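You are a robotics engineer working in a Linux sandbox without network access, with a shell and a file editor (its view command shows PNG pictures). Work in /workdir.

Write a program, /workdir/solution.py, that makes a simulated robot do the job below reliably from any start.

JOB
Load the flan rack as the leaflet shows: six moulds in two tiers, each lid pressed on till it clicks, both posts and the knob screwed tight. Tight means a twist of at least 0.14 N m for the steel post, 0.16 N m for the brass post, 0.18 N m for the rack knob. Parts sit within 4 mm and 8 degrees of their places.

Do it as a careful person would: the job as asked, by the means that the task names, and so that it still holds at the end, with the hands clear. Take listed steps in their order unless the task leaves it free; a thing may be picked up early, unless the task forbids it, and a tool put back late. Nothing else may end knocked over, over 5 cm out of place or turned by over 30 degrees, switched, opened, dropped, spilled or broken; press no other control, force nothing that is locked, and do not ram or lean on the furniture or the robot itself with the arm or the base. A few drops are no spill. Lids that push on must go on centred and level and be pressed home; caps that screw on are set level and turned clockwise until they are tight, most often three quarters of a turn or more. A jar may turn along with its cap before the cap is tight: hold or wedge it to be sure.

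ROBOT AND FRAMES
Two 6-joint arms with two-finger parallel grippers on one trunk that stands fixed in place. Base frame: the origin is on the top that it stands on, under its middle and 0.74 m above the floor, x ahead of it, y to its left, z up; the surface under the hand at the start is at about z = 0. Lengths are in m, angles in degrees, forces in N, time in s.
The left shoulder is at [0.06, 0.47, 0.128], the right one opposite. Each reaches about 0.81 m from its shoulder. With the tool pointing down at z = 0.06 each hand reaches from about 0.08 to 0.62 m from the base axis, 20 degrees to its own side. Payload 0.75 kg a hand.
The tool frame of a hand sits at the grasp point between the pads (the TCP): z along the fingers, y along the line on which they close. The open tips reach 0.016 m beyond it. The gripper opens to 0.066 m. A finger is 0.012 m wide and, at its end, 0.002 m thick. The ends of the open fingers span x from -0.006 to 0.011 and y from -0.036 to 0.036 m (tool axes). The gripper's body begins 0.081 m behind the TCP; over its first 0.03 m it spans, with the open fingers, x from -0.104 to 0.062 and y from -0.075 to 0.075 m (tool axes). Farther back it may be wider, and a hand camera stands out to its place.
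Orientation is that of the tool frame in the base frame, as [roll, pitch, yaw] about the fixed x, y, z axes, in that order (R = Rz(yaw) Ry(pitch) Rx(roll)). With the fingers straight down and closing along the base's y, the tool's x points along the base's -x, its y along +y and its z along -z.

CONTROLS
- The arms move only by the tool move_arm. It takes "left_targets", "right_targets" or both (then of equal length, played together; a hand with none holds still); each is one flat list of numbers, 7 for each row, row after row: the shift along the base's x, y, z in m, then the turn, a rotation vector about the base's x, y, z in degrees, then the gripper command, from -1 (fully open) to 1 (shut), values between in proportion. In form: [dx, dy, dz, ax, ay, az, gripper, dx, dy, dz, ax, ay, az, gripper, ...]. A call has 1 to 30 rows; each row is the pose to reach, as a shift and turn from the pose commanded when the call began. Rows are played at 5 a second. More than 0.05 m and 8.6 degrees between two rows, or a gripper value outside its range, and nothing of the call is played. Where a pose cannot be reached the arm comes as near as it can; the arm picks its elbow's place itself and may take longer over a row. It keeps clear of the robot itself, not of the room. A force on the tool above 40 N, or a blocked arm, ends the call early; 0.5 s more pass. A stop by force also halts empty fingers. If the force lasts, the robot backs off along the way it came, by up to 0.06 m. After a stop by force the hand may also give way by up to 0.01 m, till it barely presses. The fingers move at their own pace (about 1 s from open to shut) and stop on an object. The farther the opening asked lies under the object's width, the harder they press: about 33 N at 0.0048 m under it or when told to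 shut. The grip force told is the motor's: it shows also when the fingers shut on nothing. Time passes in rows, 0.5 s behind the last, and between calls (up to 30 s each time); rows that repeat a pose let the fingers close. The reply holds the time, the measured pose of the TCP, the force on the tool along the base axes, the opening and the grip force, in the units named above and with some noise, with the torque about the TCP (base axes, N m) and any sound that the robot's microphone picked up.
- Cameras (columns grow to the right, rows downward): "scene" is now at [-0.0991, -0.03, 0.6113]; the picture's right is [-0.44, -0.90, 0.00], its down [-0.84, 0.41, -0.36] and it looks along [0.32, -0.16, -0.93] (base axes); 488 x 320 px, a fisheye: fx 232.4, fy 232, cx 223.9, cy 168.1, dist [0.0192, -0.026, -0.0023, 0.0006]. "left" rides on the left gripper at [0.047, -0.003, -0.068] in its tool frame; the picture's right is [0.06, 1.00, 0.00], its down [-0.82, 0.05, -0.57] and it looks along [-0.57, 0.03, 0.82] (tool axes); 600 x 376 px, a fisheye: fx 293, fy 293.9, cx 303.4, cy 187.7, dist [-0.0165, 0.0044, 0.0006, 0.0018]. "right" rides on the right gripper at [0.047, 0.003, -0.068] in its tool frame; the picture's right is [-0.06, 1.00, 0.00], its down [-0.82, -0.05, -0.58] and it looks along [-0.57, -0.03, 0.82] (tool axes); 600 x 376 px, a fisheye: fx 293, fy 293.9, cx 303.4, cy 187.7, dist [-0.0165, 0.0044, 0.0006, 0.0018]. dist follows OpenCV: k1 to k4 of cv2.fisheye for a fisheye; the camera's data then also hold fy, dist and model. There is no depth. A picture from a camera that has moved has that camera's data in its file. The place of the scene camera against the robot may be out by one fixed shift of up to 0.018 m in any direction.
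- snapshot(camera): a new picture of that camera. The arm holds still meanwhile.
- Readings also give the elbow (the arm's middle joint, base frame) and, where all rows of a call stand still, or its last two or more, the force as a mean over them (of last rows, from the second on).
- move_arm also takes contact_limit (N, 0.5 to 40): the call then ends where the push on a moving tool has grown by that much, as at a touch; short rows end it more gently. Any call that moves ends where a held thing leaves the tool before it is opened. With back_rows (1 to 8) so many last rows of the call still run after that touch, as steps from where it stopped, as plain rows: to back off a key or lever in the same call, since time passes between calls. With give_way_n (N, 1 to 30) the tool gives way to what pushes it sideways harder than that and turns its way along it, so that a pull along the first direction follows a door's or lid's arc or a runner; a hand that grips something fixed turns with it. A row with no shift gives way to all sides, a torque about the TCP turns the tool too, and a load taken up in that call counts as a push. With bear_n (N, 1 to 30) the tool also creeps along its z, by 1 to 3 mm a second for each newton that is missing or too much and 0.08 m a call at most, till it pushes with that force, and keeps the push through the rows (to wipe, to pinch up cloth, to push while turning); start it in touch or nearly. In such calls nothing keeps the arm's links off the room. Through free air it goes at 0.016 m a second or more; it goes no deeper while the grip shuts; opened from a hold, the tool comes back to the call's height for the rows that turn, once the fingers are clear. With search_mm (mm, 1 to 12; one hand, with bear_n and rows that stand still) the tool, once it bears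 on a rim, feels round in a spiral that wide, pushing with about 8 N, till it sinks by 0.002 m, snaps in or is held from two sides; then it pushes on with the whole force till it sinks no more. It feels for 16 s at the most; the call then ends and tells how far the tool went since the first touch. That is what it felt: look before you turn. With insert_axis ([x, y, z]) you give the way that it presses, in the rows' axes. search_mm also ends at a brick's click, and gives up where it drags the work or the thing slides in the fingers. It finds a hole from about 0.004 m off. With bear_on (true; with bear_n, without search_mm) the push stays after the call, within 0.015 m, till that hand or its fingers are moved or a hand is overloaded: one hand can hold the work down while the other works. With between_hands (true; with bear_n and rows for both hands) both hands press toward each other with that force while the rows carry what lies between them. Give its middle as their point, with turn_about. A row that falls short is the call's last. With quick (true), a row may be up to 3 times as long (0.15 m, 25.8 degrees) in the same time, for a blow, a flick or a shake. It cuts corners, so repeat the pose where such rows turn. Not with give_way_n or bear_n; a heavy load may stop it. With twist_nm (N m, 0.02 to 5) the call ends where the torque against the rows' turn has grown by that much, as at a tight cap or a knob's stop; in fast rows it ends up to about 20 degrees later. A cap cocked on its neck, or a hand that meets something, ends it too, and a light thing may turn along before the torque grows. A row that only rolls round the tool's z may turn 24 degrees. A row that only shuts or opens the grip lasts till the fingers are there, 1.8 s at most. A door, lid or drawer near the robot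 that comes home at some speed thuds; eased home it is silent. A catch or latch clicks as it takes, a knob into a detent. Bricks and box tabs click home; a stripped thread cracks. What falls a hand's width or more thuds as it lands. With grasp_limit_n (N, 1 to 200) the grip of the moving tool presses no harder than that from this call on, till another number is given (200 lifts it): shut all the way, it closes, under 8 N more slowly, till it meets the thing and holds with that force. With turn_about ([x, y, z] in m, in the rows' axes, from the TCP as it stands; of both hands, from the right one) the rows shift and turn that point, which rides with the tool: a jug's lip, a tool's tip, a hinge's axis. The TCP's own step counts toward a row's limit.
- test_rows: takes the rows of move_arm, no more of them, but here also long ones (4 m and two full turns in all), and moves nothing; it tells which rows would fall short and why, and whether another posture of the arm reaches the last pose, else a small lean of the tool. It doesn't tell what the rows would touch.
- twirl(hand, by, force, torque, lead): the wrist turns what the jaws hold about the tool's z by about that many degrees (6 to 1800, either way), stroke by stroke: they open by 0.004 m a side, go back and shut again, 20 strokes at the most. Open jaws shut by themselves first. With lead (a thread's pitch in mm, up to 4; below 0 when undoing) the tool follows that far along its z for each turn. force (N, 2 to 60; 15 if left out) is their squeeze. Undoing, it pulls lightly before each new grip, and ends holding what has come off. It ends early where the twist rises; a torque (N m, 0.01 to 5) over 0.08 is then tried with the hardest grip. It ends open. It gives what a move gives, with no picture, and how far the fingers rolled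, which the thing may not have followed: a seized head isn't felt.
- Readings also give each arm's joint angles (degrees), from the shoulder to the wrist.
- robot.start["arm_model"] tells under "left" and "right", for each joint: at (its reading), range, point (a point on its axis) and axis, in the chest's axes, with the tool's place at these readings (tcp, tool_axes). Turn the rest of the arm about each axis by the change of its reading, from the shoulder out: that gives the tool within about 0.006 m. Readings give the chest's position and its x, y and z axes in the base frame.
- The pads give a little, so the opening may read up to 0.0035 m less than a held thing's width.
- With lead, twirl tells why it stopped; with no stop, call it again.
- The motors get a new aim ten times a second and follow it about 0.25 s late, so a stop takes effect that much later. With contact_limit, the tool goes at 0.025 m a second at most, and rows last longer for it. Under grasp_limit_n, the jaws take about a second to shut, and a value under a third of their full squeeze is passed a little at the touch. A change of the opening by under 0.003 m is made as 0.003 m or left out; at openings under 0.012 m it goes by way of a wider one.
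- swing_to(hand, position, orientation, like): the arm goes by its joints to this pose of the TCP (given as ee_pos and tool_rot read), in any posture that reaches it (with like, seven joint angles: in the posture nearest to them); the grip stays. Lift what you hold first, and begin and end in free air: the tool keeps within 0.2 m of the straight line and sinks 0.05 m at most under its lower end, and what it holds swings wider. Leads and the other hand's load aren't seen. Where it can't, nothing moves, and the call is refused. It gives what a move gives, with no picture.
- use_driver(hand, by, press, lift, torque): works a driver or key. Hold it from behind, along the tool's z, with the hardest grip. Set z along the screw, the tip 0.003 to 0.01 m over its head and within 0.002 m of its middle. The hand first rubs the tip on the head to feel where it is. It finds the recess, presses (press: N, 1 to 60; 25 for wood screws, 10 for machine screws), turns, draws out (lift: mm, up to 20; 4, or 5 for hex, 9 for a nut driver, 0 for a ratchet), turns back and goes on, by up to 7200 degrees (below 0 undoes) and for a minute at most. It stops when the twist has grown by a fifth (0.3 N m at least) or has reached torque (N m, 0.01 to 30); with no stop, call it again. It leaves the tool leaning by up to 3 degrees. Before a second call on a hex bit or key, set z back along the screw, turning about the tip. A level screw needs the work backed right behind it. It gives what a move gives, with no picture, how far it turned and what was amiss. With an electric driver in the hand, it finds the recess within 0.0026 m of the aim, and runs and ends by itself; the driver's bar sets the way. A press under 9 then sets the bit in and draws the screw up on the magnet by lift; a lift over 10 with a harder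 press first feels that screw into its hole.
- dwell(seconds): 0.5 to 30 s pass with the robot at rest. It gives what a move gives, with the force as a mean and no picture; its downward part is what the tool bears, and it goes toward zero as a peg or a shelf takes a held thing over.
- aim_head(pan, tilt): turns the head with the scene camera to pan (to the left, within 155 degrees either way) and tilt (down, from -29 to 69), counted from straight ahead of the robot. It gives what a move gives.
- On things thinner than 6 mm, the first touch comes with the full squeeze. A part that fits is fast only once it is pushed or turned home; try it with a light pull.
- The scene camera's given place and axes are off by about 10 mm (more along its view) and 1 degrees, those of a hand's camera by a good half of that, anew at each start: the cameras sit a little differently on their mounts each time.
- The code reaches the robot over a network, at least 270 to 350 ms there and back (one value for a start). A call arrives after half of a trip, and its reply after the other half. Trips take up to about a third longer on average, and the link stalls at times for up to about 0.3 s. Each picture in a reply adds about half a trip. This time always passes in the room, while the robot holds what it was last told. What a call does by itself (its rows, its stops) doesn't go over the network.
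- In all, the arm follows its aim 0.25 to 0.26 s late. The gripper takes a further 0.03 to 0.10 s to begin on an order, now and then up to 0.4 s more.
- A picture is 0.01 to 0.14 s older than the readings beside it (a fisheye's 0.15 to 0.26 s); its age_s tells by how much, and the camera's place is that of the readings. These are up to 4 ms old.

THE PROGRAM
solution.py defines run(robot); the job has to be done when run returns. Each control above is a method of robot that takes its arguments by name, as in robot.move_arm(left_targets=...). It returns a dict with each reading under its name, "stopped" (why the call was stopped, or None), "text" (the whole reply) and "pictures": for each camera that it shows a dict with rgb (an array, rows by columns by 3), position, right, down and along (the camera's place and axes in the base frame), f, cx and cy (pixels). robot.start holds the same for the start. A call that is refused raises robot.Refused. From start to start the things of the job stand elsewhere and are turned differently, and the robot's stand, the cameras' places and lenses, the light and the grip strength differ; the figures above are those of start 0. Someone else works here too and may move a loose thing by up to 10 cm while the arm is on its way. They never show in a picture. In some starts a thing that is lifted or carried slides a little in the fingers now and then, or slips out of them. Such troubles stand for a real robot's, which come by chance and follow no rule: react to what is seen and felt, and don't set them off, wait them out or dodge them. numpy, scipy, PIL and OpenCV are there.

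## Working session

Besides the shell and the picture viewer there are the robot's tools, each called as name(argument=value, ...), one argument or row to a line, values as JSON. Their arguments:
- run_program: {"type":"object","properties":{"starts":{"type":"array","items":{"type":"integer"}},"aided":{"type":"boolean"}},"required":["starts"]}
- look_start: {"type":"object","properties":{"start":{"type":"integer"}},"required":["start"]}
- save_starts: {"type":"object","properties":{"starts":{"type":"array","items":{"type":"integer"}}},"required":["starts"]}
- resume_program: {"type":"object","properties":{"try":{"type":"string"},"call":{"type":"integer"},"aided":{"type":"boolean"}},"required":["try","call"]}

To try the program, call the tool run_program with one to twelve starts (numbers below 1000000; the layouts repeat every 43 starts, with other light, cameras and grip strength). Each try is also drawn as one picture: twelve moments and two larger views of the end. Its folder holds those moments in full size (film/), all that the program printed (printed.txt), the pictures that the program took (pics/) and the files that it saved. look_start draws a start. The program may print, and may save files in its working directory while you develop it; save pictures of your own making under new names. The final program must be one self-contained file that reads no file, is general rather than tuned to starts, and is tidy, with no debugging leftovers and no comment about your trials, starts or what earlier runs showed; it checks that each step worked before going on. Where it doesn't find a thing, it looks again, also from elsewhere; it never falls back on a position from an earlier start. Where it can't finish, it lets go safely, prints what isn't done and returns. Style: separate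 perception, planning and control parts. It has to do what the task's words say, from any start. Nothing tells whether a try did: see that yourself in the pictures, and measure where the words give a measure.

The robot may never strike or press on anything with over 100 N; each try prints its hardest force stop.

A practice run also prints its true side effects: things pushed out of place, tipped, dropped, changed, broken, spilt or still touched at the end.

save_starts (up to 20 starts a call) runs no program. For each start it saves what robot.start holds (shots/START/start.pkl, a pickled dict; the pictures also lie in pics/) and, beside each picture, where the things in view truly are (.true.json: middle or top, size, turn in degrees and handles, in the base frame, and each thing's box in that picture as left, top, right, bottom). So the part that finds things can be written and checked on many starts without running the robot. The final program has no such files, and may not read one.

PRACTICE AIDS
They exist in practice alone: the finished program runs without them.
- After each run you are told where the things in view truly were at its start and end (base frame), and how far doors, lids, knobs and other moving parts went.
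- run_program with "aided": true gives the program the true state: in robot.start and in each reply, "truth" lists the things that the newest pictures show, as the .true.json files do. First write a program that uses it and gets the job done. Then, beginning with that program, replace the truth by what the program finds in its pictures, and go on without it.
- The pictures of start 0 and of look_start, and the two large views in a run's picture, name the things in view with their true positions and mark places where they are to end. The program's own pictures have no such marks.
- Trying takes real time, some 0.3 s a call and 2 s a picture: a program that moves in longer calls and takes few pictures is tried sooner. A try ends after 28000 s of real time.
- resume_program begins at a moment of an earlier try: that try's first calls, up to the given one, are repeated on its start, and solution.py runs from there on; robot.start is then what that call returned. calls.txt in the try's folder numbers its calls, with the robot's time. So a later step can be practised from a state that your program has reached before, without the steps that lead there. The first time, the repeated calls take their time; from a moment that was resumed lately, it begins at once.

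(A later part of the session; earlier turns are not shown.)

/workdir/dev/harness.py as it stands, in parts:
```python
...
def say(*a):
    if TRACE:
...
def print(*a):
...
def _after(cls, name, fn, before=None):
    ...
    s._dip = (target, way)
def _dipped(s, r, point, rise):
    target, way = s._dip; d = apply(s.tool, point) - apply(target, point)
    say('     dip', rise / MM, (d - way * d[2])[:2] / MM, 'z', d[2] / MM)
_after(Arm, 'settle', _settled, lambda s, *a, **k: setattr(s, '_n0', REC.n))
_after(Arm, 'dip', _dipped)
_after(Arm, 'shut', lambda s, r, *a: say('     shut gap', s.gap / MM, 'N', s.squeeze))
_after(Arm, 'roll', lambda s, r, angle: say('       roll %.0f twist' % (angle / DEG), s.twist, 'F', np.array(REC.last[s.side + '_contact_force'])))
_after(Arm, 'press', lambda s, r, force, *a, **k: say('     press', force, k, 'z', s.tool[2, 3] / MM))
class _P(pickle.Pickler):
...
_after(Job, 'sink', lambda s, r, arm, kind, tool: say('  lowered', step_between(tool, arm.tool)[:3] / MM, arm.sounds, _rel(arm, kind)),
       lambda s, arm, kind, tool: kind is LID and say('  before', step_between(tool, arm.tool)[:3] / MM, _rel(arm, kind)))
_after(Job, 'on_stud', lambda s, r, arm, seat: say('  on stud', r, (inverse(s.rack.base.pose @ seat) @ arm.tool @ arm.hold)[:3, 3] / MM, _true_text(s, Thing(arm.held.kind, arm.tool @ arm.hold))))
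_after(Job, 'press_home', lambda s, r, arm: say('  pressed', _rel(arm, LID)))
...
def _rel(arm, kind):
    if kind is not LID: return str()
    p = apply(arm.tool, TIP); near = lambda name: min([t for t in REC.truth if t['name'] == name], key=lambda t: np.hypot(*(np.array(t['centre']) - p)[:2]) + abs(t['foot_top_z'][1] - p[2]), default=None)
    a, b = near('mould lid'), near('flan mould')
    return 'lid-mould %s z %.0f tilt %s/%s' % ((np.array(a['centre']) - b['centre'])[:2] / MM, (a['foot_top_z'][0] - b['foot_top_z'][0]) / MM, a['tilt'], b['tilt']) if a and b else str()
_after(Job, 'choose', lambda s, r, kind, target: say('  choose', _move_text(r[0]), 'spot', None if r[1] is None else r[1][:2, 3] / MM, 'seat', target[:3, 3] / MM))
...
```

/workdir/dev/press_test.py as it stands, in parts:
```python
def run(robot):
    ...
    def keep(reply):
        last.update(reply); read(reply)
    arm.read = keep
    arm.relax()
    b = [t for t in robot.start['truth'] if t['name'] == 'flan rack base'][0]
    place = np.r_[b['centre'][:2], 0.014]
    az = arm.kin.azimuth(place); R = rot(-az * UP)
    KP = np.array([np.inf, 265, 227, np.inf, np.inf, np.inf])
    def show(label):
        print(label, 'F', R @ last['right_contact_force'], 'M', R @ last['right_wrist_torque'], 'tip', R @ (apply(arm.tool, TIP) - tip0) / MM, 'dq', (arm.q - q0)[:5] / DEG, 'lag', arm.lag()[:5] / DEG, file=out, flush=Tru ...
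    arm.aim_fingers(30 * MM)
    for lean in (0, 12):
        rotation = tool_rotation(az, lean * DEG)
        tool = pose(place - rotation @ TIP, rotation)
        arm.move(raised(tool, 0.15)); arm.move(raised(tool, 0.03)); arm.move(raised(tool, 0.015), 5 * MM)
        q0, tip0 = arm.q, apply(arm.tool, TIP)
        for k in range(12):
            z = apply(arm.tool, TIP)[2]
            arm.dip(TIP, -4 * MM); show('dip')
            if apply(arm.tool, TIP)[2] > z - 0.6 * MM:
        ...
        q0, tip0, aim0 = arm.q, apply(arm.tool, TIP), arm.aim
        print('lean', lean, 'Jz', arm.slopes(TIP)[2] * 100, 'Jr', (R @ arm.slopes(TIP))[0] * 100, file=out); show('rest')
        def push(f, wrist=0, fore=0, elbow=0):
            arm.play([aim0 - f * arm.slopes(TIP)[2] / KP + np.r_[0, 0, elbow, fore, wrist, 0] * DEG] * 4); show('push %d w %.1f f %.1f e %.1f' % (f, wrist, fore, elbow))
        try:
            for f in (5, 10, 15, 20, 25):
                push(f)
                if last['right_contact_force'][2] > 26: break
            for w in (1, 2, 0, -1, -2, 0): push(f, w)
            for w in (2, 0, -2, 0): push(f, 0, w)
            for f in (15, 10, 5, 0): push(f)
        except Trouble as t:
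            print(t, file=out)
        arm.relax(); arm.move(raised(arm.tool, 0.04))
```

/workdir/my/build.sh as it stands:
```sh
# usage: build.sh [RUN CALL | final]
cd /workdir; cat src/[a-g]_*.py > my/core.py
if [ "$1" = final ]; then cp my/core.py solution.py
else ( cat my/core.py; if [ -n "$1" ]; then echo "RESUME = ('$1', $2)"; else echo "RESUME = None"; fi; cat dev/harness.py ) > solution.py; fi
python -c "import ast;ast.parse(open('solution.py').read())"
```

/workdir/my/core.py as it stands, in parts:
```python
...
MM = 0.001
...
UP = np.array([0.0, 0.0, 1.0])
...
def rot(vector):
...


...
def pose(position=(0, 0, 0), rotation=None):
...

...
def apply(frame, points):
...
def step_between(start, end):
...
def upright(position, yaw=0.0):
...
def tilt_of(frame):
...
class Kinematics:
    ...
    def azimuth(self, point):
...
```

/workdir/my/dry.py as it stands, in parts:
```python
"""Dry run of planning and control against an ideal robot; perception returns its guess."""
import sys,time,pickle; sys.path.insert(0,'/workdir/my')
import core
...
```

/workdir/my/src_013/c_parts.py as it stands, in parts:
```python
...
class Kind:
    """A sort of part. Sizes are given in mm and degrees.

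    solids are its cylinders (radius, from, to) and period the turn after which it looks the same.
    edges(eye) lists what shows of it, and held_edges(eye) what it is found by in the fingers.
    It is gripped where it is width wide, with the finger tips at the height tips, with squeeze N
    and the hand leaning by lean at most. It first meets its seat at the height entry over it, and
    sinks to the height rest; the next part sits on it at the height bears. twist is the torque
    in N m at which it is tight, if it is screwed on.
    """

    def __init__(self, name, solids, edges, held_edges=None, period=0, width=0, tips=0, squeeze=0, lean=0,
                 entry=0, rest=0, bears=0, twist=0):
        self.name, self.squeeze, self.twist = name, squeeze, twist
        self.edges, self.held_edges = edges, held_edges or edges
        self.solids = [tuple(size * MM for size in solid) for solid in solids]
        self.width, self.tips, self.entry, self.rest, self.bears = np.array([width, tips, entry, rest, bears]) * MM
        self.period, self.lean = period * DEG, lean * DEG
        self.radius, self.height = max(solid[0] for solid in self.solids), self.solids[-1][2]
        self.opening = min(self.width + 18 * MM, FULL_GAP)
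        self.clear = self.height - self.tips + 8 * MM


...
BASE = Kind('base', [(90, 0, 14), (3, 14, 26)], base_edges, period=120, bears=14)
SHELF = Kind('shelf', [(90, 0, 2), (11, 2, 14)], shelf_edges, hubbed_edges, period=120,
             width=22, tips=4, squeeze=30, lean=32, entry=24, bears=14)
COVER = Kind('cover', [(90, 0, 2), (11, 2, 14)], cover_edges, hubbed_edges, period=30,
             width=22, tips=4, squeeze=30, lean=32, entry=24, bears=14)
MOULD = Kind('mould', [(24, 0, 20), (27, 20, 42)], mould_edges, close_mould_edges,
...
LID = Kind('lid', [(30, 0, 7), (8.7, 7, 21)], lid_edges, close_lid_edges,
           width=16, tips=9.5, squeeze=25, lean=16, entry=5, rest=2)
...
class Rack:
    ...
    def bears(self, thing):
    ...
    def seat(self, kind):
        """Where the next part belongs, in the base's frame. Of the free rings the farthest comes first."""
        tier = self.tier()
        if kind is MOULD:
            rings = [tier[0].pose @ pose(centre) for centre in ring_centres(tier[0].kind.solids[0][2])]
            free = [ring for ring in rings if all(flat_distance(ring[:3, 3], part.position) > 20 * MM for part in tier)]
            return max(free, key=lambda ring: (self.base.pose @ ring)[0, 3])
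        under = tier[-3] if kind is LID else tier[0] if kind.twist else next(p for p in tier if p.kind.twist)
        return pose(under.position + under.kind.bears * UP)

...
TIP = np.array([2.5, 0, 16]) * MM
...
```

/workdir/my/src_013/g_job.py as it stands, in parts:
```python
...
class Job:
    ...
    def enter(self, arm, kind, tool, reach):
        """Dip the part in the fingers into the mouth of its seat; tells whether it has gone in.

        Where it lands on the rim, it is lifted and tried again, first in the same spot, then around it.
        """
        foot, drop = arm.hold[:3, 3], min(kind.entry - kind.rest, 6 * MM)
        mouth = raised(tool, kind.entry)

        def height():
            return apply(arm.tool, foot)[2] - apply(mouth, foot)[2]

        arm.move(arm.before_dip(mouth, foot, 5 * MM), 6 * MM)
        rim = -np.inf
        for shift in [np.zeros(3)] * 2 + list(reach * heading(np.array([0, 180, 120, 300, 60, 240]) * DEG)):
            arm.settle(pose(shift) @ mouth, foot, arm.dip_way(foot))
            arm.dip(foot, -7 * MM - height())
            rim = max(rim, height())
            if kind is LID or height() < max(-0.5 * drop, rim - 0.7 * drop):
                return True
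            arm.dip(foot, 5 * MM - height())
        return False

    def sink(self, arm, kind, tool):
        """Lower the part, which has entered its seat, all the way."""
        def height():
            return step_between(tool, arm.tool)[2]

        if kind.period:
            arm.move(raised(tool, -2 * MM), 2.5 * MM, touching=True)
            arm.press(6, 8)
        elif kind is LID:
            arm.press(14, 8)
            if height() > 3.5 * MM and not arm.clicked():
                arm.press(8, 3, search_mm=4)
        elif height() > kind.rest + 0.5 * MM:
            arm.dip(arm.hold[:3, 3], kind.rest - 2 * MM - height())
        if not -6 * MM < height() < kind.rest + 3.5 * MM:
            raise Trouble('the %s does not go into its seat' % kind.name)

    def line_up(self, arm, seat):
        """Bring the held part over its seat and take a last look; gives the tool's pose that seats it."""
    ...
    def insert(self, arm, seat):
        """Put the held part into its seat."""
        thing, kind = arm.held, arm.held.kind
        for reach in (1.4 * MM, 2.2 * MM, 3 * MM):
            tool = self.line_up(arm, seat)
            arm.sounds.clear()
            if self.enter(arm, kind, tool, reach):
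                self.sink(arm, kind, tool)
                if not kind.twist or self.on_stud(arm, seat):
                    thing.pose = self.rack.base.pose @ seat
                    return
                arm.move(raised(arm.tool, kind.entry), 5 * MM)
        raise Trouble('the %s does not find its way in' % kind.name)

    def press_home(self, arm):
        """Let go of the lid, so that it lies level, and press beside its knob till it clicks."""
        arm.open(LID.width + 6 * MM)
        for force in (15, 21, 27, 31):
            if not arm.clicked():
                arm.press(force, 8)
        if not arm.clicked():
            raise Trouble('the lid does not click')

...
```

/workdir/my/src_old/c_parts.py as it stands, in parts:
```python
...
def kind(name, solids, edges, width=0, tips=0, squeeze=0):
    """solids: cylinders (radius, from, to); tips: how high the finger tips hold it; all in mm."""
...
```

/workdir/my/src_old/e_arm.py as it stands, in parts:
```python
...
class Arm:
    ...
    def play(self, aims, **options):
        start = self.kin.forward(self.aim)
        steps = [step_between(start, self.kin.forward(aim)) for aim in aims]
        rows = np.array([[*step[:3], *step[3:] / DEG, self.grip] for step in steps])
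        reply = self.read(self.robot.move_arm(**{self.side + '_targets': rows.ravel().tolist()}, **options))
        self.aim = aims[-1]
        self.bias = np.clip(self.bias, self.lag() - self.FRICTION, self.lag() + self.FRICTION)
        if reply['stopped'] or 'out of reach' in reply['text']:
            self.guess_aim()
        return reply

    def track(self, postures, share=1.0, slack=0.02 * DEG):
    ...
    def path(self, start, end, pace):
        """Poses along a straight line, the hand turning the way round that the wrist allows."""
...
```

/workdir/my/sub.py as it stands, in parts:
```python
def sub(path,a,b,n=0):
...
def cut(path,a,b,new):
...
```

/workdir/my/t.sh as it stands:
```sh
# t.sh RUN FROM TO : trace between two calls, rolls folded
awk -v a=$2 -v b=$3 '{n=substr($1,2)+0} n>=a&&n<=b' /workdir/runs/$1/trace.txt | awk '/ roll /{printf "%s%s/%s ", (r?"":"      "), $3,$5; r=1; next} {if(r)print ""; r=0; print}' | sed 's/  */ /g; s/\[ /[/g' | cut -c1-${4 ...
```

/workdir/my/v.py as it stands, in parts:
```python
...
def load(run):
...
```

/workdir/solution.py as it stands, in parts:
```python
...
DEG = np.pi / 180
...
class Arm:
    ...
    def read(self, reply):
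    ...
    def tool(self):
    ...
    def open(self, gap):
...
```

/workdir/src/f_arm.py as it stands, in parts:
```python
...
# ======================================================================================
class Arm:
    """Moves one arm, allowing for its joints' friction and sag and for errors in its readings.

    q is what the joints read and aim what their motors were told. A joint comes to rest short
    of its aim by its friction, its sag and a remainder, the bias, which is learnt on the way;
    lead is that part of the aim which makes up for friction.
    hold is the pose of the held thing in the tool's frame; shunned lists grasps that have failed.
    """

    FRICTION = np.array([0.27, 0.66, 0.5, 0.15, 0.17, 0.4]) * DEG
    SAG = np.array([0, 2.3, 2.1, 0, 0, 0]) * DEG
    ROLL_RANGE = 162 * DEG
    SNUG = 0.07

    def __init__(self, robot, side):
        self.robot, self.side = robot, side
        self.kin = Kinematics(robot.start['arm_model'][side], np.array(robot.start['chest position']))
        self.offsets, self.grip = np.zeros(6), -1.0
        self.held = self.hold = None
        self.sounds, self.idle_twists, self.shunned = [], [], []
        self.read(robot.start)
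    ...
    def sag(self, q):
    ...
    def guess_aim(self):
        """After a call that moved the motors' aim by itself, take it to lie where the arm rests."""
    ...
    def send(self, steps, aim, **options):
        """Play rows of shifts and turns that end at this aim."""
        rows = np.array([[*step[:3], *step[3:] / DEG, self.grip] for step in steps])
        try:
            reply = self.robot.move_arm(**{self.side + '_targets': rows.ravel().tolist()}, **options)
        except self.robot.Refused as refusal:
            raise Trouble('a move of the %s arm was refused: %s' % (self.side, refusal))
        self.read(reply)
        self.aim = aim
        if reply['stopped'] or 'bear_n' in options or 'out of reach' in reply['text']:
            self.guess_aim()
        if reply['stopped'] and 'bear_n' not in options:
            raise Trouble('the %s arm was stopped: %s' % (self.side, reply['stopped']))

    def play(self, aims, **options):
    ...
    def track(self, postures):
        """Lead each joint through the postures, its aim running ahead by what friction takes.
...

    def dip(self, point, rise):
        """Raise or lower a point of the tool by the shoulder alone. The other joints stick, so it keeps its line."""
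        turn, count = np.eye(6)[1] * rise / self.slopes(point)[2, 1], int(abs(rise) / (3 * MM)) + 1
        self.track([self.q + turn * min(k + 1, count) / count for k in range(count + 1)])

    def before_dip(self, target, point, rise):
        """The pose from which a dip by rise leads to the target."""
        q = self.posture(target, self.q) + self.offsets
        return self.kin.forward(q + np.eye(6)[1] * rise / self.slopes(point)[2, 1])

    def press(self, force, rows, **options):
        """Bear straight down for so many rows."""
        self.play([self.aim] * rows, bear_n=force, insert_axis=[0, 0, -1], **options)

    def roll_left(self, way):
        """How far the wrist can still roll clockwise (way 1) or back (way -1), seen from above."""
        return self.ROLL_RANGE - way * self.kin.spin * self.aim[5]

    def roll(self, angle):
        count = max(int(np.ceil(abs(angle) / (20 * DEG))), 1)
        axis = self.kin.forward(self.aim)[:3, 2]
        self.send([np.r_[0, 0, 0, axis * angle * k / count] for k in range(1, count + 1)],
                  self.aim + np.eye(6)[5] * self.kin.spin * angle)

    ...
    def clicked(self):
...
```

View /workdir/runs/014_start3/film.png

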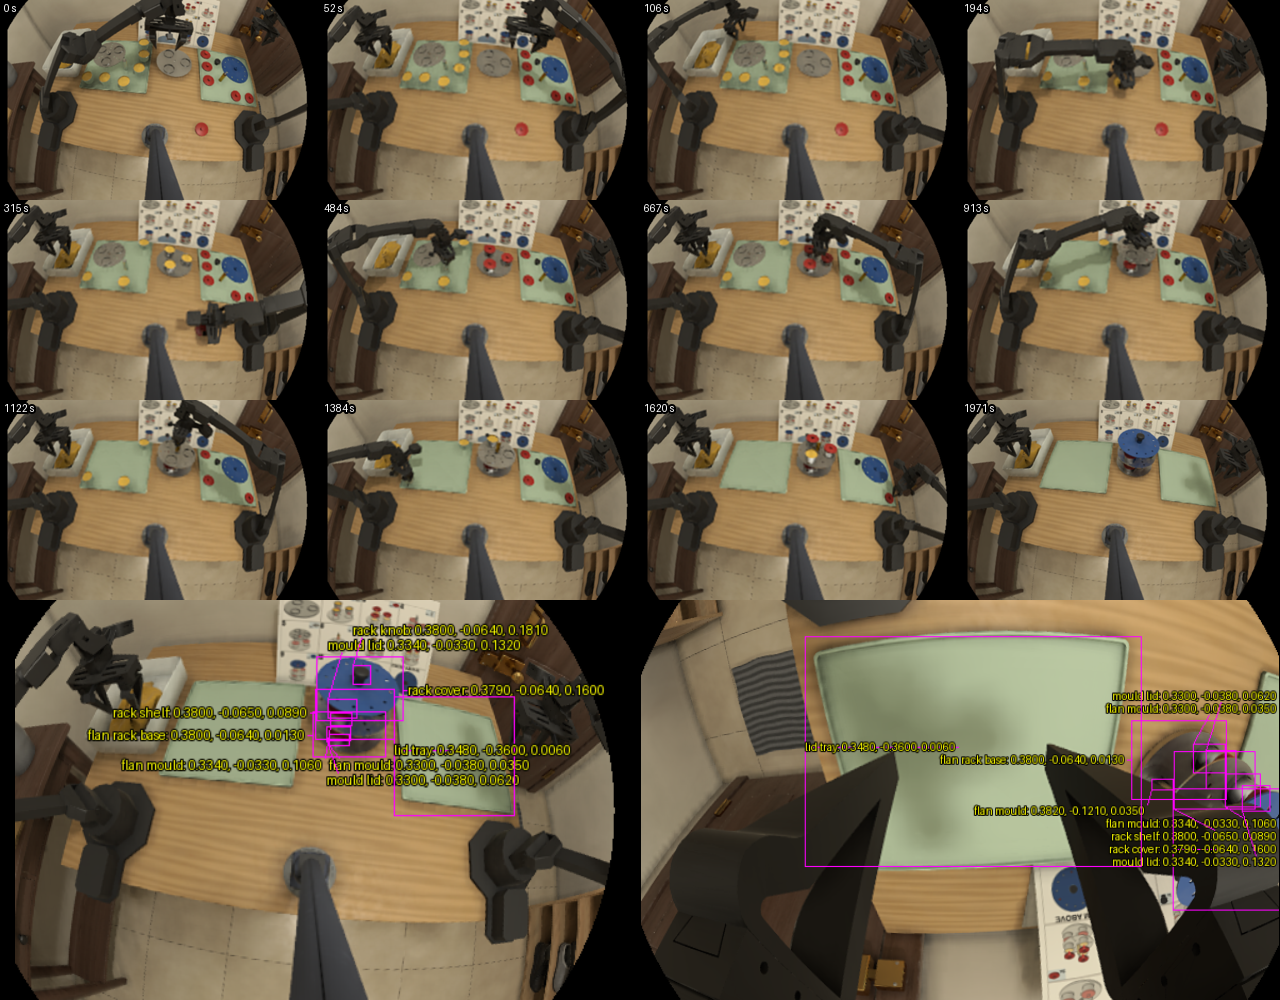

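```bash
cd /workdir && python - <<'EOF'
s=open('dev/press_test.py').read()
s=s.replace("        last.update(reply); read(reply)\n","        last.update(reply); read(reply)\n        if reply['stopped'] or 'reach' in reply['text']: print('   >>', [l for l in reply['text'].split('\\n') if 'reach' in l or 'stop' in l], arm.q/DEG, arm.aim/DEG, arm.tool[:3,3], file=out, flush=True)\n")
s=s.replace("for lean in (0, 12):","for lean in (0,):").replace("for w in (1, 2, 0, -1, -2, 0): push(f, w)\n            for w in (2, 0, -2, 0): push(f, 0, w)\n            for f in (15, 10, 5, 0): push(f)","")
open('dev/press_test2.py','w').write(s)
EOF
sh my/build.sh final; cat dev/press_test2.py >> solution.py; grep -c "def run" solution.py; python -c "import ast;ast.parse(open('solution.py').read());print('ok')"
```

```text
2
ok
```

run_program(
  starts=[3],
  aided=true,
)

```text
start 3: the program ran to its end; ended at 19 s after 14 calls; force stops 0; side effects: none; picture: runs/016_start3/film.png
truly, at the start (base frame, m): flan rack base middle [0.379, -0.065, 0.013], turned 3.0 degrees; flan mould middle [0.233, 0.34, 0.027], turned -90.0 degrees; flan mould middle [0.233, 0.25, 0.027], turned -90.0 degrees; flan mould middle [0.22, 0.157, 0.027], turned 129.0 degrees; flan mould middle [0.298, 0.1, 0.027], turned -90.0 degrees; flan mould middle [0.385, 0.089, 0.027], turned -136.0 degrees; flan mould middle [0.468, 0.1, 0.027], turned -90.0 degrees; rack shelf middle [0.406, 0.282, 0.013], turned -90.0 degrees; rack cover middle [0.406, -0.422, 0.013], turned -90.0 degrees; mould lid middle [0.233, -0.48, 0.017], turned -90.0 degrees; mould lid middle [0.233, -0.39, 0.017], turned -90.0 degrees; mould lid middle [0.053, -0.198, 0.011], turned 118.0 degrees;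 mould lid middle [0.298, -0.24, 0.017], turned -90.0 degrees; mould lid middle [0.384, -0.24, 0.017], turned -90.0 degrees; mould lid middle [0.468, -0.24, 0.017], turned -90.0 degrees; steel post middle [0.312, 0.168, 0.052], turned -90.0 degrees
truly, at the end (base frame, m): flan rack base middle [0.379, -0.065, 0.013], turned 3.0 degrees; flan mould middle [0.233, 0.34, 0.027], turned -90.0 degrees; flan mould middle [0.233, 0.25, 0.027], turned -90.0 degrees; flan mould middle [0.22, 0.157, 0.027], turned 129.0 degrees; flan mould middle [0.298, 0.1, 0.027], turned -90.0 degrees; flan mould middle [0.385, 0.089, 0.027], turned -136.0 degrees; flan mould middle [0.468, 0.1, 0.027], turned -90.0 degrees; rack shelf middle [0.406, 0.282, 0.013], turned -90.0 degrees; rack cover middle [0.406, -0.422, 0.013], turned -90.0 degrees; mould lid middle [0.233, -0.48, 0.017], turned -90.0 degrees; mould lid middle [0.233, -0.39, 0.017], turned -90.0 degrees; mould lid middle [0.053, -0.198, 0.011], turned 118.0 degrees; mould lid middle [0.298, -0.24, 0.017], turned -90.0 degrees; mould lid middle [0.384, -0.24, 0.017], turned -90.0 degrees; mould lid middle [0.468, -0.24, 0.017], turned -90.0 degrees; steel post middle [0.312, 0.168, 0.052], turned -90.0 degrees
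```

```bash
cd /workdir && sed 's/  */ /g; s/\[ /[/g; s/ e 0.0//; s/ M \[[^]]*\]//' runs/016_start3/out.txt | cut -c1-480; python - <<'EOF'
import pickle
st=pickle.load(open('/workdir/shots/3/start.pkl','rb')); print(st['arm_model']['right']['range'])
EOF
```

```text
 >> ['right hand out of reach, approached as far as the arm can: row 14 (row 14: the arm would meet the other arm; short by 0.011 m and 1.0 degrees)'] [50.73 32.22 51.35 0.11 96.78 0.80] [8.80 -3.04 86.50 -0.03 96.30 8.64] [0.38 -0.08 0.18]
 >> ['right hand out of reach, approached as far as the arm can: row 1 (row 1: the arm would meet the other arm; short by 0.021 m and 0.0 degrees)'] [50.73 32.19 53.25 0.11 94.61 0.79] [50.73 31.05 50.72 0.11 96.78 0.80] [0.38 -0.08 0.17]
 >> ['right hand out of reach, approached as far as the arm can: row 1 (row 1: the arm would meet the other arm; short by 0.006 m and 1.0 degrees)'] [50.74 32.18 53.31 0.11 94.55 0.80] [50.73 31.01 52.62 0.11 94.61 0.79] [0.38 -0.08 0.17]
 >> ['right hand out of reach, approached as far as the arm can: row 1 (row 1: the arm would meet the other arm; short by 0.007 m and 1.0 degrees)'] [50.76 32.15 53.39 0.11 94.51 0.82] [50.74 31.01 52.68 0.11 94.55 0.80] [0.38 -0.08 0.17]
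dip F [4.96 -0.80 2.70] tip [-0.12 0.16 -0.10] dq [0.02 -0.04 0.08 -0.00 -0.05] lag [0.00 0.00 0.00 0.00 0.00]
lean 0 Jz [0.00 -50.65 -29.65 -0.03 0.26 -0.00] Jr [0.91 3.01 -19.23 0.38 -21.57 0.01]
rest F [-3.08 -0.13 -2.50] tip [0.00 0.00 0.00] dq [0.00 0.00 0.00 0.00 0.00] lag [0.00 0.01 -0.01 0.20 -0.01]
push 5 w 0.0 f 0.0 F [4.43 -1.09 3.60] tip [0.34 1.11 -0.10] dq [-0.00 0.08 -0.12 0.30 0.03] lag [0.00 0.48 0.49 -0.10 -0.05]
 >> ['right hand out of reach, approached as far as the arm can: row 1 (row 1: the arm would meet the other arm; short by 0.004 m and 0.0 degrees)'] [50.77 32.20 53.65 0.21 94.20 0.73] [50.76 31.52 53.14 0.11 94.51 0.82] [0.38 -0.07 0.17]
push 10 w 0.0 f 0.0 F [1.63 0.52 3.70] tip [0.42 1.17 -1.90] dq [0.01 0.07 0.25 0.30 -0.32] lag [0.00 0.00 0.00 0.00 0.00]
 >> ['right hand out of reach, approached as far as the arm can: row 1 (row 1: the arm would meet the other arm; short by 0.018 m and 3.0 degrees)'] [50.79 32.13 53.88 0.21 94.04 0.76] [50.77 31.02 53.02 0.21 94.20 0.73] [0.38 -0.07 0.17]
push 15 w 0.0 f 0.0 F [2.45 -0.36 2.90] tip [0.23 1.41 -2.50] dq [0.03 0.00 0.48 0.30 -0.48] lag [0.00 0.00 0.00 0.00 0.00]
 >> ['right hand out of reach, approached as far as the arm can: row 1 (row 1: the arm would meet the other arm; short by 0.026 m and 4.0 degrees)'] [50.79 32.13 53.94 0.21 93.98 0.76] [50.79 30.96 53.25 0.21 94.04 0.76] [0.38 -0.07 0.17]
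push 20 w 0.0 f 0.0 F [1.14 0.65 4.00] tip [0.23 1.41 -2.80] dq [0.03 -0.00 0.54 0.30 -0.54] lag [0.00 0.00 0.00 0.00 0.00]
 >> ['right hand out of reach, approached as far as the arm can: row 1 (row 1: the arm would meet the other arm; short by 0.031 m and 5.0 degrees)'] [50.78 32.20 53.86 0.21 94.09 0.75] [50.79 30.96 53.32 0.21 93.98 0.76] [0.38 -0.08 0.17]
push 25 w 0.0 f 0.0 F [1.19 0.43 3.70] tip [0.12 1.34 -3.00] dq [0.02 0.07 0.46 0.30 -0.43] lag [0.00 0.00 0.00 0.00 0.00]
[[-175.0, 175.0], [-104.0, 70.0], [0.0, 0.0], [2.0, 178.0], [-175.0, 175.0], [-105.0, 126.0], [-175.0, 175.0]]
```

```bash
cd /workdir && grep -h -E "  before|  lowered.*lid-mould|  pressed" runs/013_*/trace.txt | sed 's/  */ /g; s/\[ /[/g' | awk '{printf "%s | ", $0} /pressed/{print ""}' | sed 's/lid-mould/lm/g; s/#[0-9]* //2g' | cut -c1-230; echo; sh my/t.sh 013_start3 992 1160 150 | grep -v "^ *-\?[0-9]*/" | head -70
```

```text
#147 before [0.7 0.2 4. ] lm [0. 0.] z 40 tilt 2/2 | lowered [1.5 1.8 0.6] [] lm [1. 1.] z 38 tilt 0/0 | pressed lm [1. 0.] z 37 tilt 1/1 | 
#179 before [0.8 -2.2 5.2] lm [-1. -3.] z 42 tilt 3/3 | lowered [2.4 0.3 0.7] ['snap'] lm [1. -1.] z 37 tilt 2/2 | pressed lm [0. 0.] z 37 tilt 0/0 | 
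#211 before [0.5 -0.4 3.2] lm [1. -1.] z 41 tilt 1/0 | lowered [0.9 2.8 -1.2] [] lm [0. 1.] z 38 tilt 1/1 | pressed lm [0. 1.] z 38 tilt 2/2 | 
#953 before [0.6 0.2 0.5] lm [0. 0.] z 38 tilt 1/0 | lowered [2.2 1.8 0.1] [] lm [0. 0.] z 38 tilt 1/0 | pressed lm [-1. 0.] z 37 tilt 1/0 | 
#978 before [1.8 1.8 -0.4] lm [0. 0.] z 38 tilt 1/1 | lowered [2.1 2.2 -0.8] ['snap'] lm [0. -1.] z 37 tilt 1/1 | before [-0.4 0.7 0.7] lm [0. -1.] z 39 tilt 1/0 | lowered [0.4 2.2 -0.4] [] lm [1. 1.] z 37 tilt 1/0 | pressed lm [0
#1033 before [0.5 -0.1 0.9] lm [0. 0.] z 38 tilt 1/0 | lowered [0.6 1.4 -0.4] ['snap'] lm [0. 0.] z 38 tilt 0/0 | pressed lm [0. 0.] z 37 tilt 0/0 | 
#208 before [0.4 0.2 1.7] lm [0. 0.] z 38 tilt 1/0 | lowered [1.6 1.5 0.8] [] lm [0. 1.] z 37 tilt 1/0 | pressed lm [1. 0.] z 37 tilt 1/1 | 
#242 before [0.5 0.7 0.6] lm [0. 1.] z 38 tilt 1/0 | lowered [0.8 1.3 -1. ] ['snap'] lm [0. 0.] z 37 tilt 0/0 | pressed lm [0. 0.] z 37 tilt 0/0 | 
#273 before [-1.7 -0.6 1.3] lm [0. -1.] z 37 tilt 2/1 | lowered [-0.1 1.7 0.7] [] lm [0. 0.] z 38 tilt 1/0 | pressed lm [1. 0.] z 37 tilt 2/1 | 
#883 before [-0.2 -0.1 1.8] lm [0. -1.] z 38 tilt 0/0 | lowered [0.6 0.9 1.2] [] lm [1. 0.] z 39 tilt 0/0 | pressed lm [0. 0.] z 37 tilt 1/1 | 
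#914 before [0.8 0.9 1.3] lm [0. 0.] z 38 tilt 1/0 | lowered [0.6 0.7 0.3] [] lm [0. 0.] z 37 tilt 2/0 | pressed lm [0. 0.] z 38 tilt 0/0 | 
#946 before [-0.3 -0.5 1. ] lm [-1. -1.] z 39 tilt 0/0 | lowered [1. 1.3 0.1] [] lm [1. 1.] z 38 tilt 1/0 | pressed lm [0. 0.] z 37 tilt 0/0 | 

#992 sight cover shot 992 sup 0.71 140 d [0.8 0.7 -1.3] [0.2 0.1 -1.2]
#992 placed true [380. -66.] z 153.0 tilt 0 yaw -35.0 r 1.4 ang 14.0 dyaw -6.0 base [379. -67.] 1.0
#992 === t 1678 cpu 75 put on a knob 1
#992 choose right knob at [418. -300. 6.] lean 0 yaw 30 cost 11 spot None seat [384. -66. 166.8]
#994 sight_rack rack shot 994 sup 0.72 125 d [-0.5 1.3 -1.3] [0.2 0.1 0.3]
#994 preview seat shift [0. 0. -0.]
#996 sight knob shot 996 sup 0.83 45 d [-4.7 0. -0.3] [-0. -0. 0.]
#998 sight knob shot 998 sup 0.84 46 d [-0. 0.3 0.1] [0. -0. 0.]
#999 settle n 0 [-0.4 -1. ] z 16.99 tilt [0.2 0.3] elbow 104
#1006 settle n 6 [0.1 -0.2] z -0.52 tilt [-0.6 -0.1] elbow 106
#1008 shut gap 32.40 N 19.10
#1009 took right knob at [421.3 -299.7 5.9] lean 0 yaw 30 cost 9 
#1011 sight_held knob shot 1011 sup 0.88 37 d [-0.6 -0.2 -0.6] [0.5 -0.1 -0. ]
#1011 sight_rack rack shot 1011 sup 0.72 73 d [0.5 -0.3 0. ] [-0.1 -0.2 0. ]
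#1012 settle n 0 [0.3 0.3] z 16.76 tilt [1.3 -1.3] elbow 38
#1013 dip -23.76 [-0.3 1.5] z 0.22
#1014 dip 4.78 [-1. 2.] z 5.35
#1016 settle n 2 [-0.3 -0. ] z 5.81 tilt [0.3 -0.5] elbow 38
#1017 dip -12.81 [0.5 0.9] z 0.39
#1018 dip 4.61 [1.3 1.8] z 6.52
#1019 settle n 1 [-0.1 0.2] z 8.80 tilt [0.5 -1. ] elbow 38
#1020 dip -15.80 [0.6 1.2] z 0.17
#1021 dip 4.83 [1.5 2.3] z 6.20
#1027 settle n 6 [-1. -0.5] z 5.02 tilt [-0.1 0.1] elbow 38
#1028 dip -12.02 [-0.9 0.3] z 0.42
#1029 dip 4.58 [0.1 1.5] z 6.83
#1034 settle n 5 [-0. -0.1] z 13.63 tilt [0.8 -0.9] elbow 37
#1035 dip -20.63 [0.8 0. ] z -0.02
#1036 dip 5.02 [1.5 0.6] z 6.62
#1040 settle n 4 [-0.6 0. ] z 6.70 tilt [0.1 -1.1] elbow 39
#1041 dip -13.70 [-1.2 -0.2] z -3.73
#1041 lowered [-0.4 -0.7 6.3] [] 
#1042 sight_held knob shot 1042 sup 0.83 35 d [0.1 0.3 -0. ] [1. -0.4 0. ]
#1042 sight_rack rack shot 1042 sup 0.66 61 d [-0.3 0.1 0.2] [-0.2 0.1 -0.3]
#1042 on stud True [-1. -1.4 6.1] 
#1043 === t 1759 cpu 76 tighten the knob 1
#1050 sight knob shot 1050 sup 0.87 47 d [0.8 -2.7 -0.2] [0.3 0. -0. ]
#1056 settle n 6 [0.6 1.7] z 14.67 tilt [0.3 -1.6] elbow 39
#1060 shut gap 0.00 N 2.10
#1060 !! Trouble: the fingers have not got the knob.
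#1094 sight_rack rack shot 1077 sup 0.49 37 d [-5.5 4.1 1.5] [0.4 -0. 0.2]
#1094 sight_rack rack shot 1077 sup 0.47 36 d [-6.2 4.4 1.8] [0.3 -0. -30. ]
#1094 sight_rack rack shot 1084 sup 0.67 16 d [0.1 -0.6 0.5] [0.6 0.1 0.7]
#1094 sight_rack rack shot 1092 sup 0.54 66 d [2. 3.6 0.1] [0.7 -0.5 -0.3]
#1094 sight_rack rack shot 1092 sup 0.55 68 d [2. 3.6 0.1] [0.7 -0.5 -0.4]
#1094 stock base [386.4 -64.6 -1.2] 25.09 offsets [-1.3 -0. -0.1 2.6 -0. 1.5] [-0.6 0.5 -0.5 1. -0.1 -0. ]
#1094 === t 1847 cpu 79 tighten the knob 1
#1096 sight knob shot 1096 sup 0.87 47 d [-1.7 -0.4 -1.2] [-0.1 -0.3 -0. ]
#1101 sight knob shot 1101 sup 0.85 47 d [0.4 -0.8 -0.3] [-0. 0.6 0. ]
#1107 settle n 6 [0. 0.3] z 13.39 tilt [1.2 -0.9] elbow 41
#1111 shut gap 0.00 N 6.90
#1111 !! Trouble: the fingers have not got the knob.
#1145 sight_rack rack shot 1137 sup 0.35 26 d [0.3 -3.4 1.7] [-0.1 0.4 -1.8]
#1145 sight_rack rack shot 1137 sup 0.28 31 d [-7.8 -36.5 -1.5] [-0.7 0.5 21. ]
#1145 sight_rack rack shot 1143 sup 0.37 64 d [-2.4 0.5 1.3] [-0.4 1.3 1.1]
#1145 sight_rack rack shot 1143 sup 0.37 64 d [-2.4 0.5 1.3] [-0.4 1.3 1.1]
#1145 sight_rack rack shot 1122 sup 0.42 10 d [-6. 6.5 1.6] [-0.3 0.4 -0.1]
#1145 sight_rack rack shot 1122 sup 0.40 10 d [-12.6 10.3 2. ] [-0.3 0.7 13. ]
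#1145 stock base [382.7 -65.5 0.1] 26.17 offsets [-1.3 -0. -0.1 2.6 -0. 1.5] [-0.6 0.5 -0.5 1. -0.1 -0. ]
#1145 === t 1938 cpu 82 tighten the knob 1
#1147 sight knob shot 1147 sup 0.91 49 d [-2.2 -1.2 -2.2] [0.1 -0.4 -0. ]
#1152 sight knob shot 1152 sup 0.89 48 d [0.2 -0.1 -1.8] [0. 0.1 0. ]
#1153 settle n 1 [0. -0.4] z 1.58 tilt [0.8 0.1] elbow 43
#1155 shut gap 32.30 N 19.20
#1155 regrip h 4.50 N 20 | plate true [380. -66.] z 153.0 tilt 0 yaw -35.0 r 1.4 ang 14.0 dyaw -6.0 base [379. -67.] 1.0
```

```bash
cd /workdir && cat > /tmp/e2.py <<'EOF'
import sys; sys.path.insert(0,'/workdir/my')
from sub import *
F='/workdir/src/f_arm.py'; G='/workdir/src/g_job.py'; P='/workdir/src/c_parts.py'; H='/workdir/dev/harness.py'
sub(F,"""    SAG = np.array([0, 2.3, 2.1, 0, 0, 0]) * DEG
""","""    SAG = np.array([0, 2.3, 2.1, 0, 0, 0]) * DEG
    STIFFNESS = np.array([43, 265, 227, 10, 37, 10])
""")
sub(F,"""        if reply['stopped'] or 'bear_n' in options or 'out of reach' in reply['text']:
            self.guess_aim()
        if reply['stopped'] and 'bear_n' not in options:
""","""        if reply['stopped'] or 'out of reach' in reply['text']:
            self.guess_aim()
        if reply['stopped']:
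""")
cut(F,"    def dip(self, point, rise):","    def before_dip(",'''    def dip(self, point, rise, short):
        """Raise or lower a point of the tool by the shoulder alone. The other joints stick, so it keeps its line.

        It may end short by so much, where it meets something; if it stops sooner, it is aimed farther.
        """
        slope = self.slopes(point)[2, 1]
        goal = self.q[1] + rise / slope
        for _ in range(3):
            turn, count = SHOULDER * (goal - self.q[1]), int(abs(rise) / (3 * MM)) + 1
            self.track([self.q + turn * min(k + 1, count) / count for k in range(count + 1)])
            if (goal - self.q[1]) * slope * np.sign(rise) < short:
                return
            self.bias = self.bias + SHOULDER * np.clip(goal - self.q[1], -0.4 * DEG, 0.4 * DEG)

''')
sub(F,"np.eye(6)[1] * rise","SHOULDER * rise")
sub(F,"np.eye(6)[5] * self.kin.spin","WRIST_ROLL * self.kin.spin")
sub(F,"class Arm:","SHOULDER, WRIST_ROLL = np.eye(6)[[1, 5]]\n\n\nclass Arm:")
cut(F,"    def press(self, force, rows, **options):","    def roll_left(",'''    def press(self, force):
        """Come down on what lies just under the finger tips, and bear on it for a moment with about this force.

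        Each joint is aimed on by as much as its share of the force bends it, so that nothing is pushed sideways.
        """
        slopes = self.slopes(TIP)[2]
        rest = np.where(SHOULDER, self.q - self.sag(self.q) + self.bias, self.aim - self.lead)
        touch = rest - SHOULDER * (np.sign(slopes[1]) * self.FRICTION + 3 * MM / slopes[1])
        self.lead = np.zeros(6)
        self.play([touch - share * force * slopes / self.STIFFNESS
                   for share in (0, 0, 0.25, 0.5, 0.75, 1, 1, 1, 1, 0.66, 0.33, 0)] + [rest] * 2)

''')
sub(G,"""            arm.dip(foot, -7 * MM - height())
            rim = max(rim, height())
            if kind is LID or height() < max(-0.5 * drop, rim - 0.7 * drop):
                return True
            arm.dip(foot, 5 * MM - height())
""","""            arm.dip(foot, -7 * MM - height(), 9 * MM)
            if kind is LID:
                arm.press(10)
            rim = max(rim, height())
            if arm.clicked() or height() < max(-0.5 * drop, rim - 0.7 * drop):
                return True
            arm.dip(foot, 5 * MM - height(), 2.5 * MM)
""")
cut(G,"            arm.press(6, 8)","        if not -6 * MM < height()","""            arm.press(3)
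        elif height() > kind.rest + 0.5 * MM:
            arm.dip(arm.hold[:3, 3], kind.rest - 2 * MM - height(), 5 * MM)
""")
sub(G,"""        for force in (15, 21, 27, 31):
            if not arm.clicked():
                arm.press(force, 8)
""","""        for force in (14, 20, 26, 32):
            if not arm.clicked():
                arm.press(force)
""")
sub(G,"""            tool = self.line_up(arm, seat)
            arm.sounds.clear()
""","""            tool = self.line_up(arm, seat)
""")
sub(G,"""        rim = -np.inf
""","""        arm.sounds.clear()
        rim = -np.inf
""")
sub(P,"""    sinks to the height rest; the next part sits on it at the height bears. twist is the torque
    in N m at which it is tight, if it is screwed on.
""","""    sinks to the height rest; the next part sits on it at the height bears. twist is the torque
    in N m at which it is tight, if it is screwed on; drag is how far it is turned along when
    the part on it is tightened.
""")
sub(P,"entry=0, rest=0, bears=0, twist=0):","entry=0, rest=0, bears=0, twist=0, drag=0):")
sub(P,"self.period, self.lean = period * DEG, lean * DEG","self.period, self.lean, self.drag = period * DEG, lean * DEG, drag * DEG")
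sub(P,"""hubbed_edges, period=120,
             width=22, tips=4, squeeze=30, lean=32, entry=24, bears=14)""","""hubbed_edges, period=120,
             width=22, tips=4, squeeze=30, lean=32, entry=24, bears=14, drag=1.5)""")
sub(P,"""hubbed_edges, period=30,
             width=22, tips=4, squeeze=30, lean=32, entry=24, bears=14)""","""hubbed_edges, period=30,
             width=22, tips=4, squeeze=30, lean=32, entry=24, bears=14, drag=10)""")
sub(P,"return pose(under.position + under.kind.bears * UP)","return upright(under.position + under.kind.bears * UP, kind.drag)")
sub(H,"def _dipped(s, r, point, rise):","def _dipped(s, r, point, rise, short):")
sub(H,"'z', d[2] / MM)\n_after(Arm, 'settle'","'z', d[2] / MM, 'n', REC.n - s.__dict__.pop('_n1'), 'bias', s.bias[1] / DEG)\n_after(Arm, 'settle'")
sub(H,"_after(Arm, 'dip', _dipped)","_after(Arm, 'dip', _dipped, lambda s, *a, **k: setattr(s, '_n1', REC.n))")
sub(H,"""_after(Arm, 'press', lambda s, r, force, *a, **k: say('     press', force, k, 'z', s.tool[2, 3] / MM))""",
"""_after(Arm, 'press', lambda s, r, force: say('     press', force, 'moved', rot(-s.kin.azimuth(s.tool[:3, 3]) * UP) @ (apply(s.tool, TIP) - s.__dict__.pop('_p0')) / MM, 'lean %.0f' % (tilt_of(-s.tool) / DEG), _rel(s, LID)), lambda s, force: setattr(s, '_p0', apply(s.tool, TIP)))""")
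sub(H,""",
       lambda s, arm, kind, tool: kind is LID and say('  before', step_between(tool, arm.tool)[:3] / MM, _rel(arm, kind)))""",")")
EOF
python /tmp/e2.py && sh my/build.sh && echo built && sed -n 1,60p my/dry.py
```

```text
built
"""Dry run of planning and control against an ideal robot; perception returns its guess."""
import sys,time,pickle; sys.path.insert(0,'/workdir/my')
import core
from core import *
np.set_printoptions(precision=0,suppress=True,linewidth=200)
S=pickle.load(open('/workdir/my/stock.pkl','rb'))
KINDS={k.name:k for k in STOCK}
core.sight=lambda p,k,g,*a,**kw: Fit(g,1,99,None)
core.sight_held=lambda p,k,t,h: Fit(t@h,1,99,None)
core.sight_rack=lambda p,r,*a,**kw: Fit(r.base.pose,1,99,None)
core.likeliest_place=lambda *a: None
Arm.look=lambda s: None
T=[0]
def send(s,steps,aim,**o):
    T[0]+=len(steps)*.2+.9
    last=np.zeros(6)
    for st in steps:
        d=step_between(nudged(np.eye(4),last),nudged(np.eye(4),st)); last=st
        if np.linalg.norm(d[:3])>.05 or (np.linalg.norm(d[3:])>8.6*DEG and np.linalg.norm(d[:3])>1e-9): print('ROW',d[:3]/MM,d[3:]/DEG)
    assert len(steps)<=30
    s.aim=aim; lag=s.lag(); s.q=s.q+np.sign(lag)*np.maximum(abs(lag)-s.FRICTION,0)
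    s.gap=max(FULL_GAP*(1-s.grip)/2,W[0]); s.squeeze=30; s.twist=.5 if s.aim[5]*s.kin.spin>0 and len(s.idle_twists)%15==0 else 0
    if 'bear_n' in o: s.sounds.append('snap')
Arm.send=send
W=[0]
class R:
    class Refused(Exception): pass
def go(s,verbose):
    R.start=pickle.load(open('/workdir/shots/%d/start.pkl'%s,'rb')); job=Job(R); T[0]=0
    b,g,L=S[s]; job.rack=Rack(Thing(BASE,b)); job.ground=Ground.__new__(Ground); job.ground.__dict__=g
    job.loose=[Thing(KINDS[n],p.copy()) for n,p in L]; job.fixed=ground_obstacles(job.ground)
    for a in job.arms:
        a.aim_known=True; a.move(park_pose(a.kin))
    ch=job.choose; log=[]
    def choose(k,t):
        m,sp=ch(k,t); W[0]=k.width
        log.append('%s%s%s%.0f/%.0f'%(k.name[:2],m.arm.side[0].upper(),'*' if sp is not None else '',tilt_of(-m.grasp)/DEG,m.cost)); return m,sp
    job.choose=choose; t0=time.process_time()
    try:
        while job.undone(): job.step()
    except Trouble as e:
        log.append('TROUBLE %s'%e)
        if verbose: raise
    print(s,'cpu %.0f t %.0f'%(time.process_time()-t0,T[0]),' '.join(log),flush=True)
if __name__=='__main__':
    for s in (map(int,sys.argv[1:]) if sys.argv[1:] else S): go(s,len(sys.argv)==2)
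```

```bash
cd /workdir && sed -i "s/    if 'bear_n' in o: s.sounds.append('snap')/    pass/" my/dry.py && sed -i "s/^Arm.send=send/Arm.send=send\nArm.clicked=lambda s: True\nJob.sink=lambda s,arm,kind,tool: arm.move(raised(tool,kind.rest),5*MM)/" my/dry.py && timeout 500 python my/dry.py 3 16 2>&1 | tail -8 | cut -c1-300; grep -c "def run" solution.py; tail -3 solution.py
```

```text
    ~~~~~~~~~~~~^^^^^^^^^^^^
  File "/workdir/my/core.py", line 1573, in preview
    fit = locate(picture, MOULD.edges, mould.pose, sigmas(2 * MM, 0.3 * MM, 0.1 * DEG), self.others(mould),
                 (8, 4, 3, 2, 2))
  File "/workdir/my/core.py", line 667, in locate
    eye = picture.pose[:3, 3]
          ^^^^^^^^^^^^
AttributeError: 'NoneType' object has no attribute 'pose'
2
    except Exception: say(traceback.format_exc()); builtins.print(traceback.format_exc()[-600:])
    finally:
        say('end t %.0f cpu %.0f' % (REC.t, time.process_time())); LOGF.close(); TRACE.close()
```

```bash
cd /workdir && sed -i "s/^core.likeliest_place=.*/core.likeliest_place=lambda *a: None\ncore.locate=lambda p,e,g,*a: Fit(g,1,99,None)\nArm.wind=lambda s,*a: 1\nArm.grips=lambda s,k: s.grip>.99/" my/dry.py && timeout 500 python my/dry.py 3 16 2>&1 | tail -8 | cut -c1-300
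```

```text
3 cpu 13 t 900 moR16/48 moL*0/0 moR0/0 moL4/12 liR4/88 liR0/76 liR0/76 stL*0/0 stR0/39 shL*0/0 shR0/6 brR0/1 moL*0/0 moR8/47 moL*0/0 moR0/0 moL8/32 liR8/111 liR0/79 liR8/102 coR0/8 knR0/12
16 cpu 10 t 803 moR12/37 moL0/2 moL4/12 liR0/76 liR0/76 liR0/76 stL*0/0 stR0/41 shL12/47 brR0/0 moL*0/0 moR0/2 moL8/24 moL12/37 liR0/77 liR0/78 liR4/93 coR0/5 knR0/0
```

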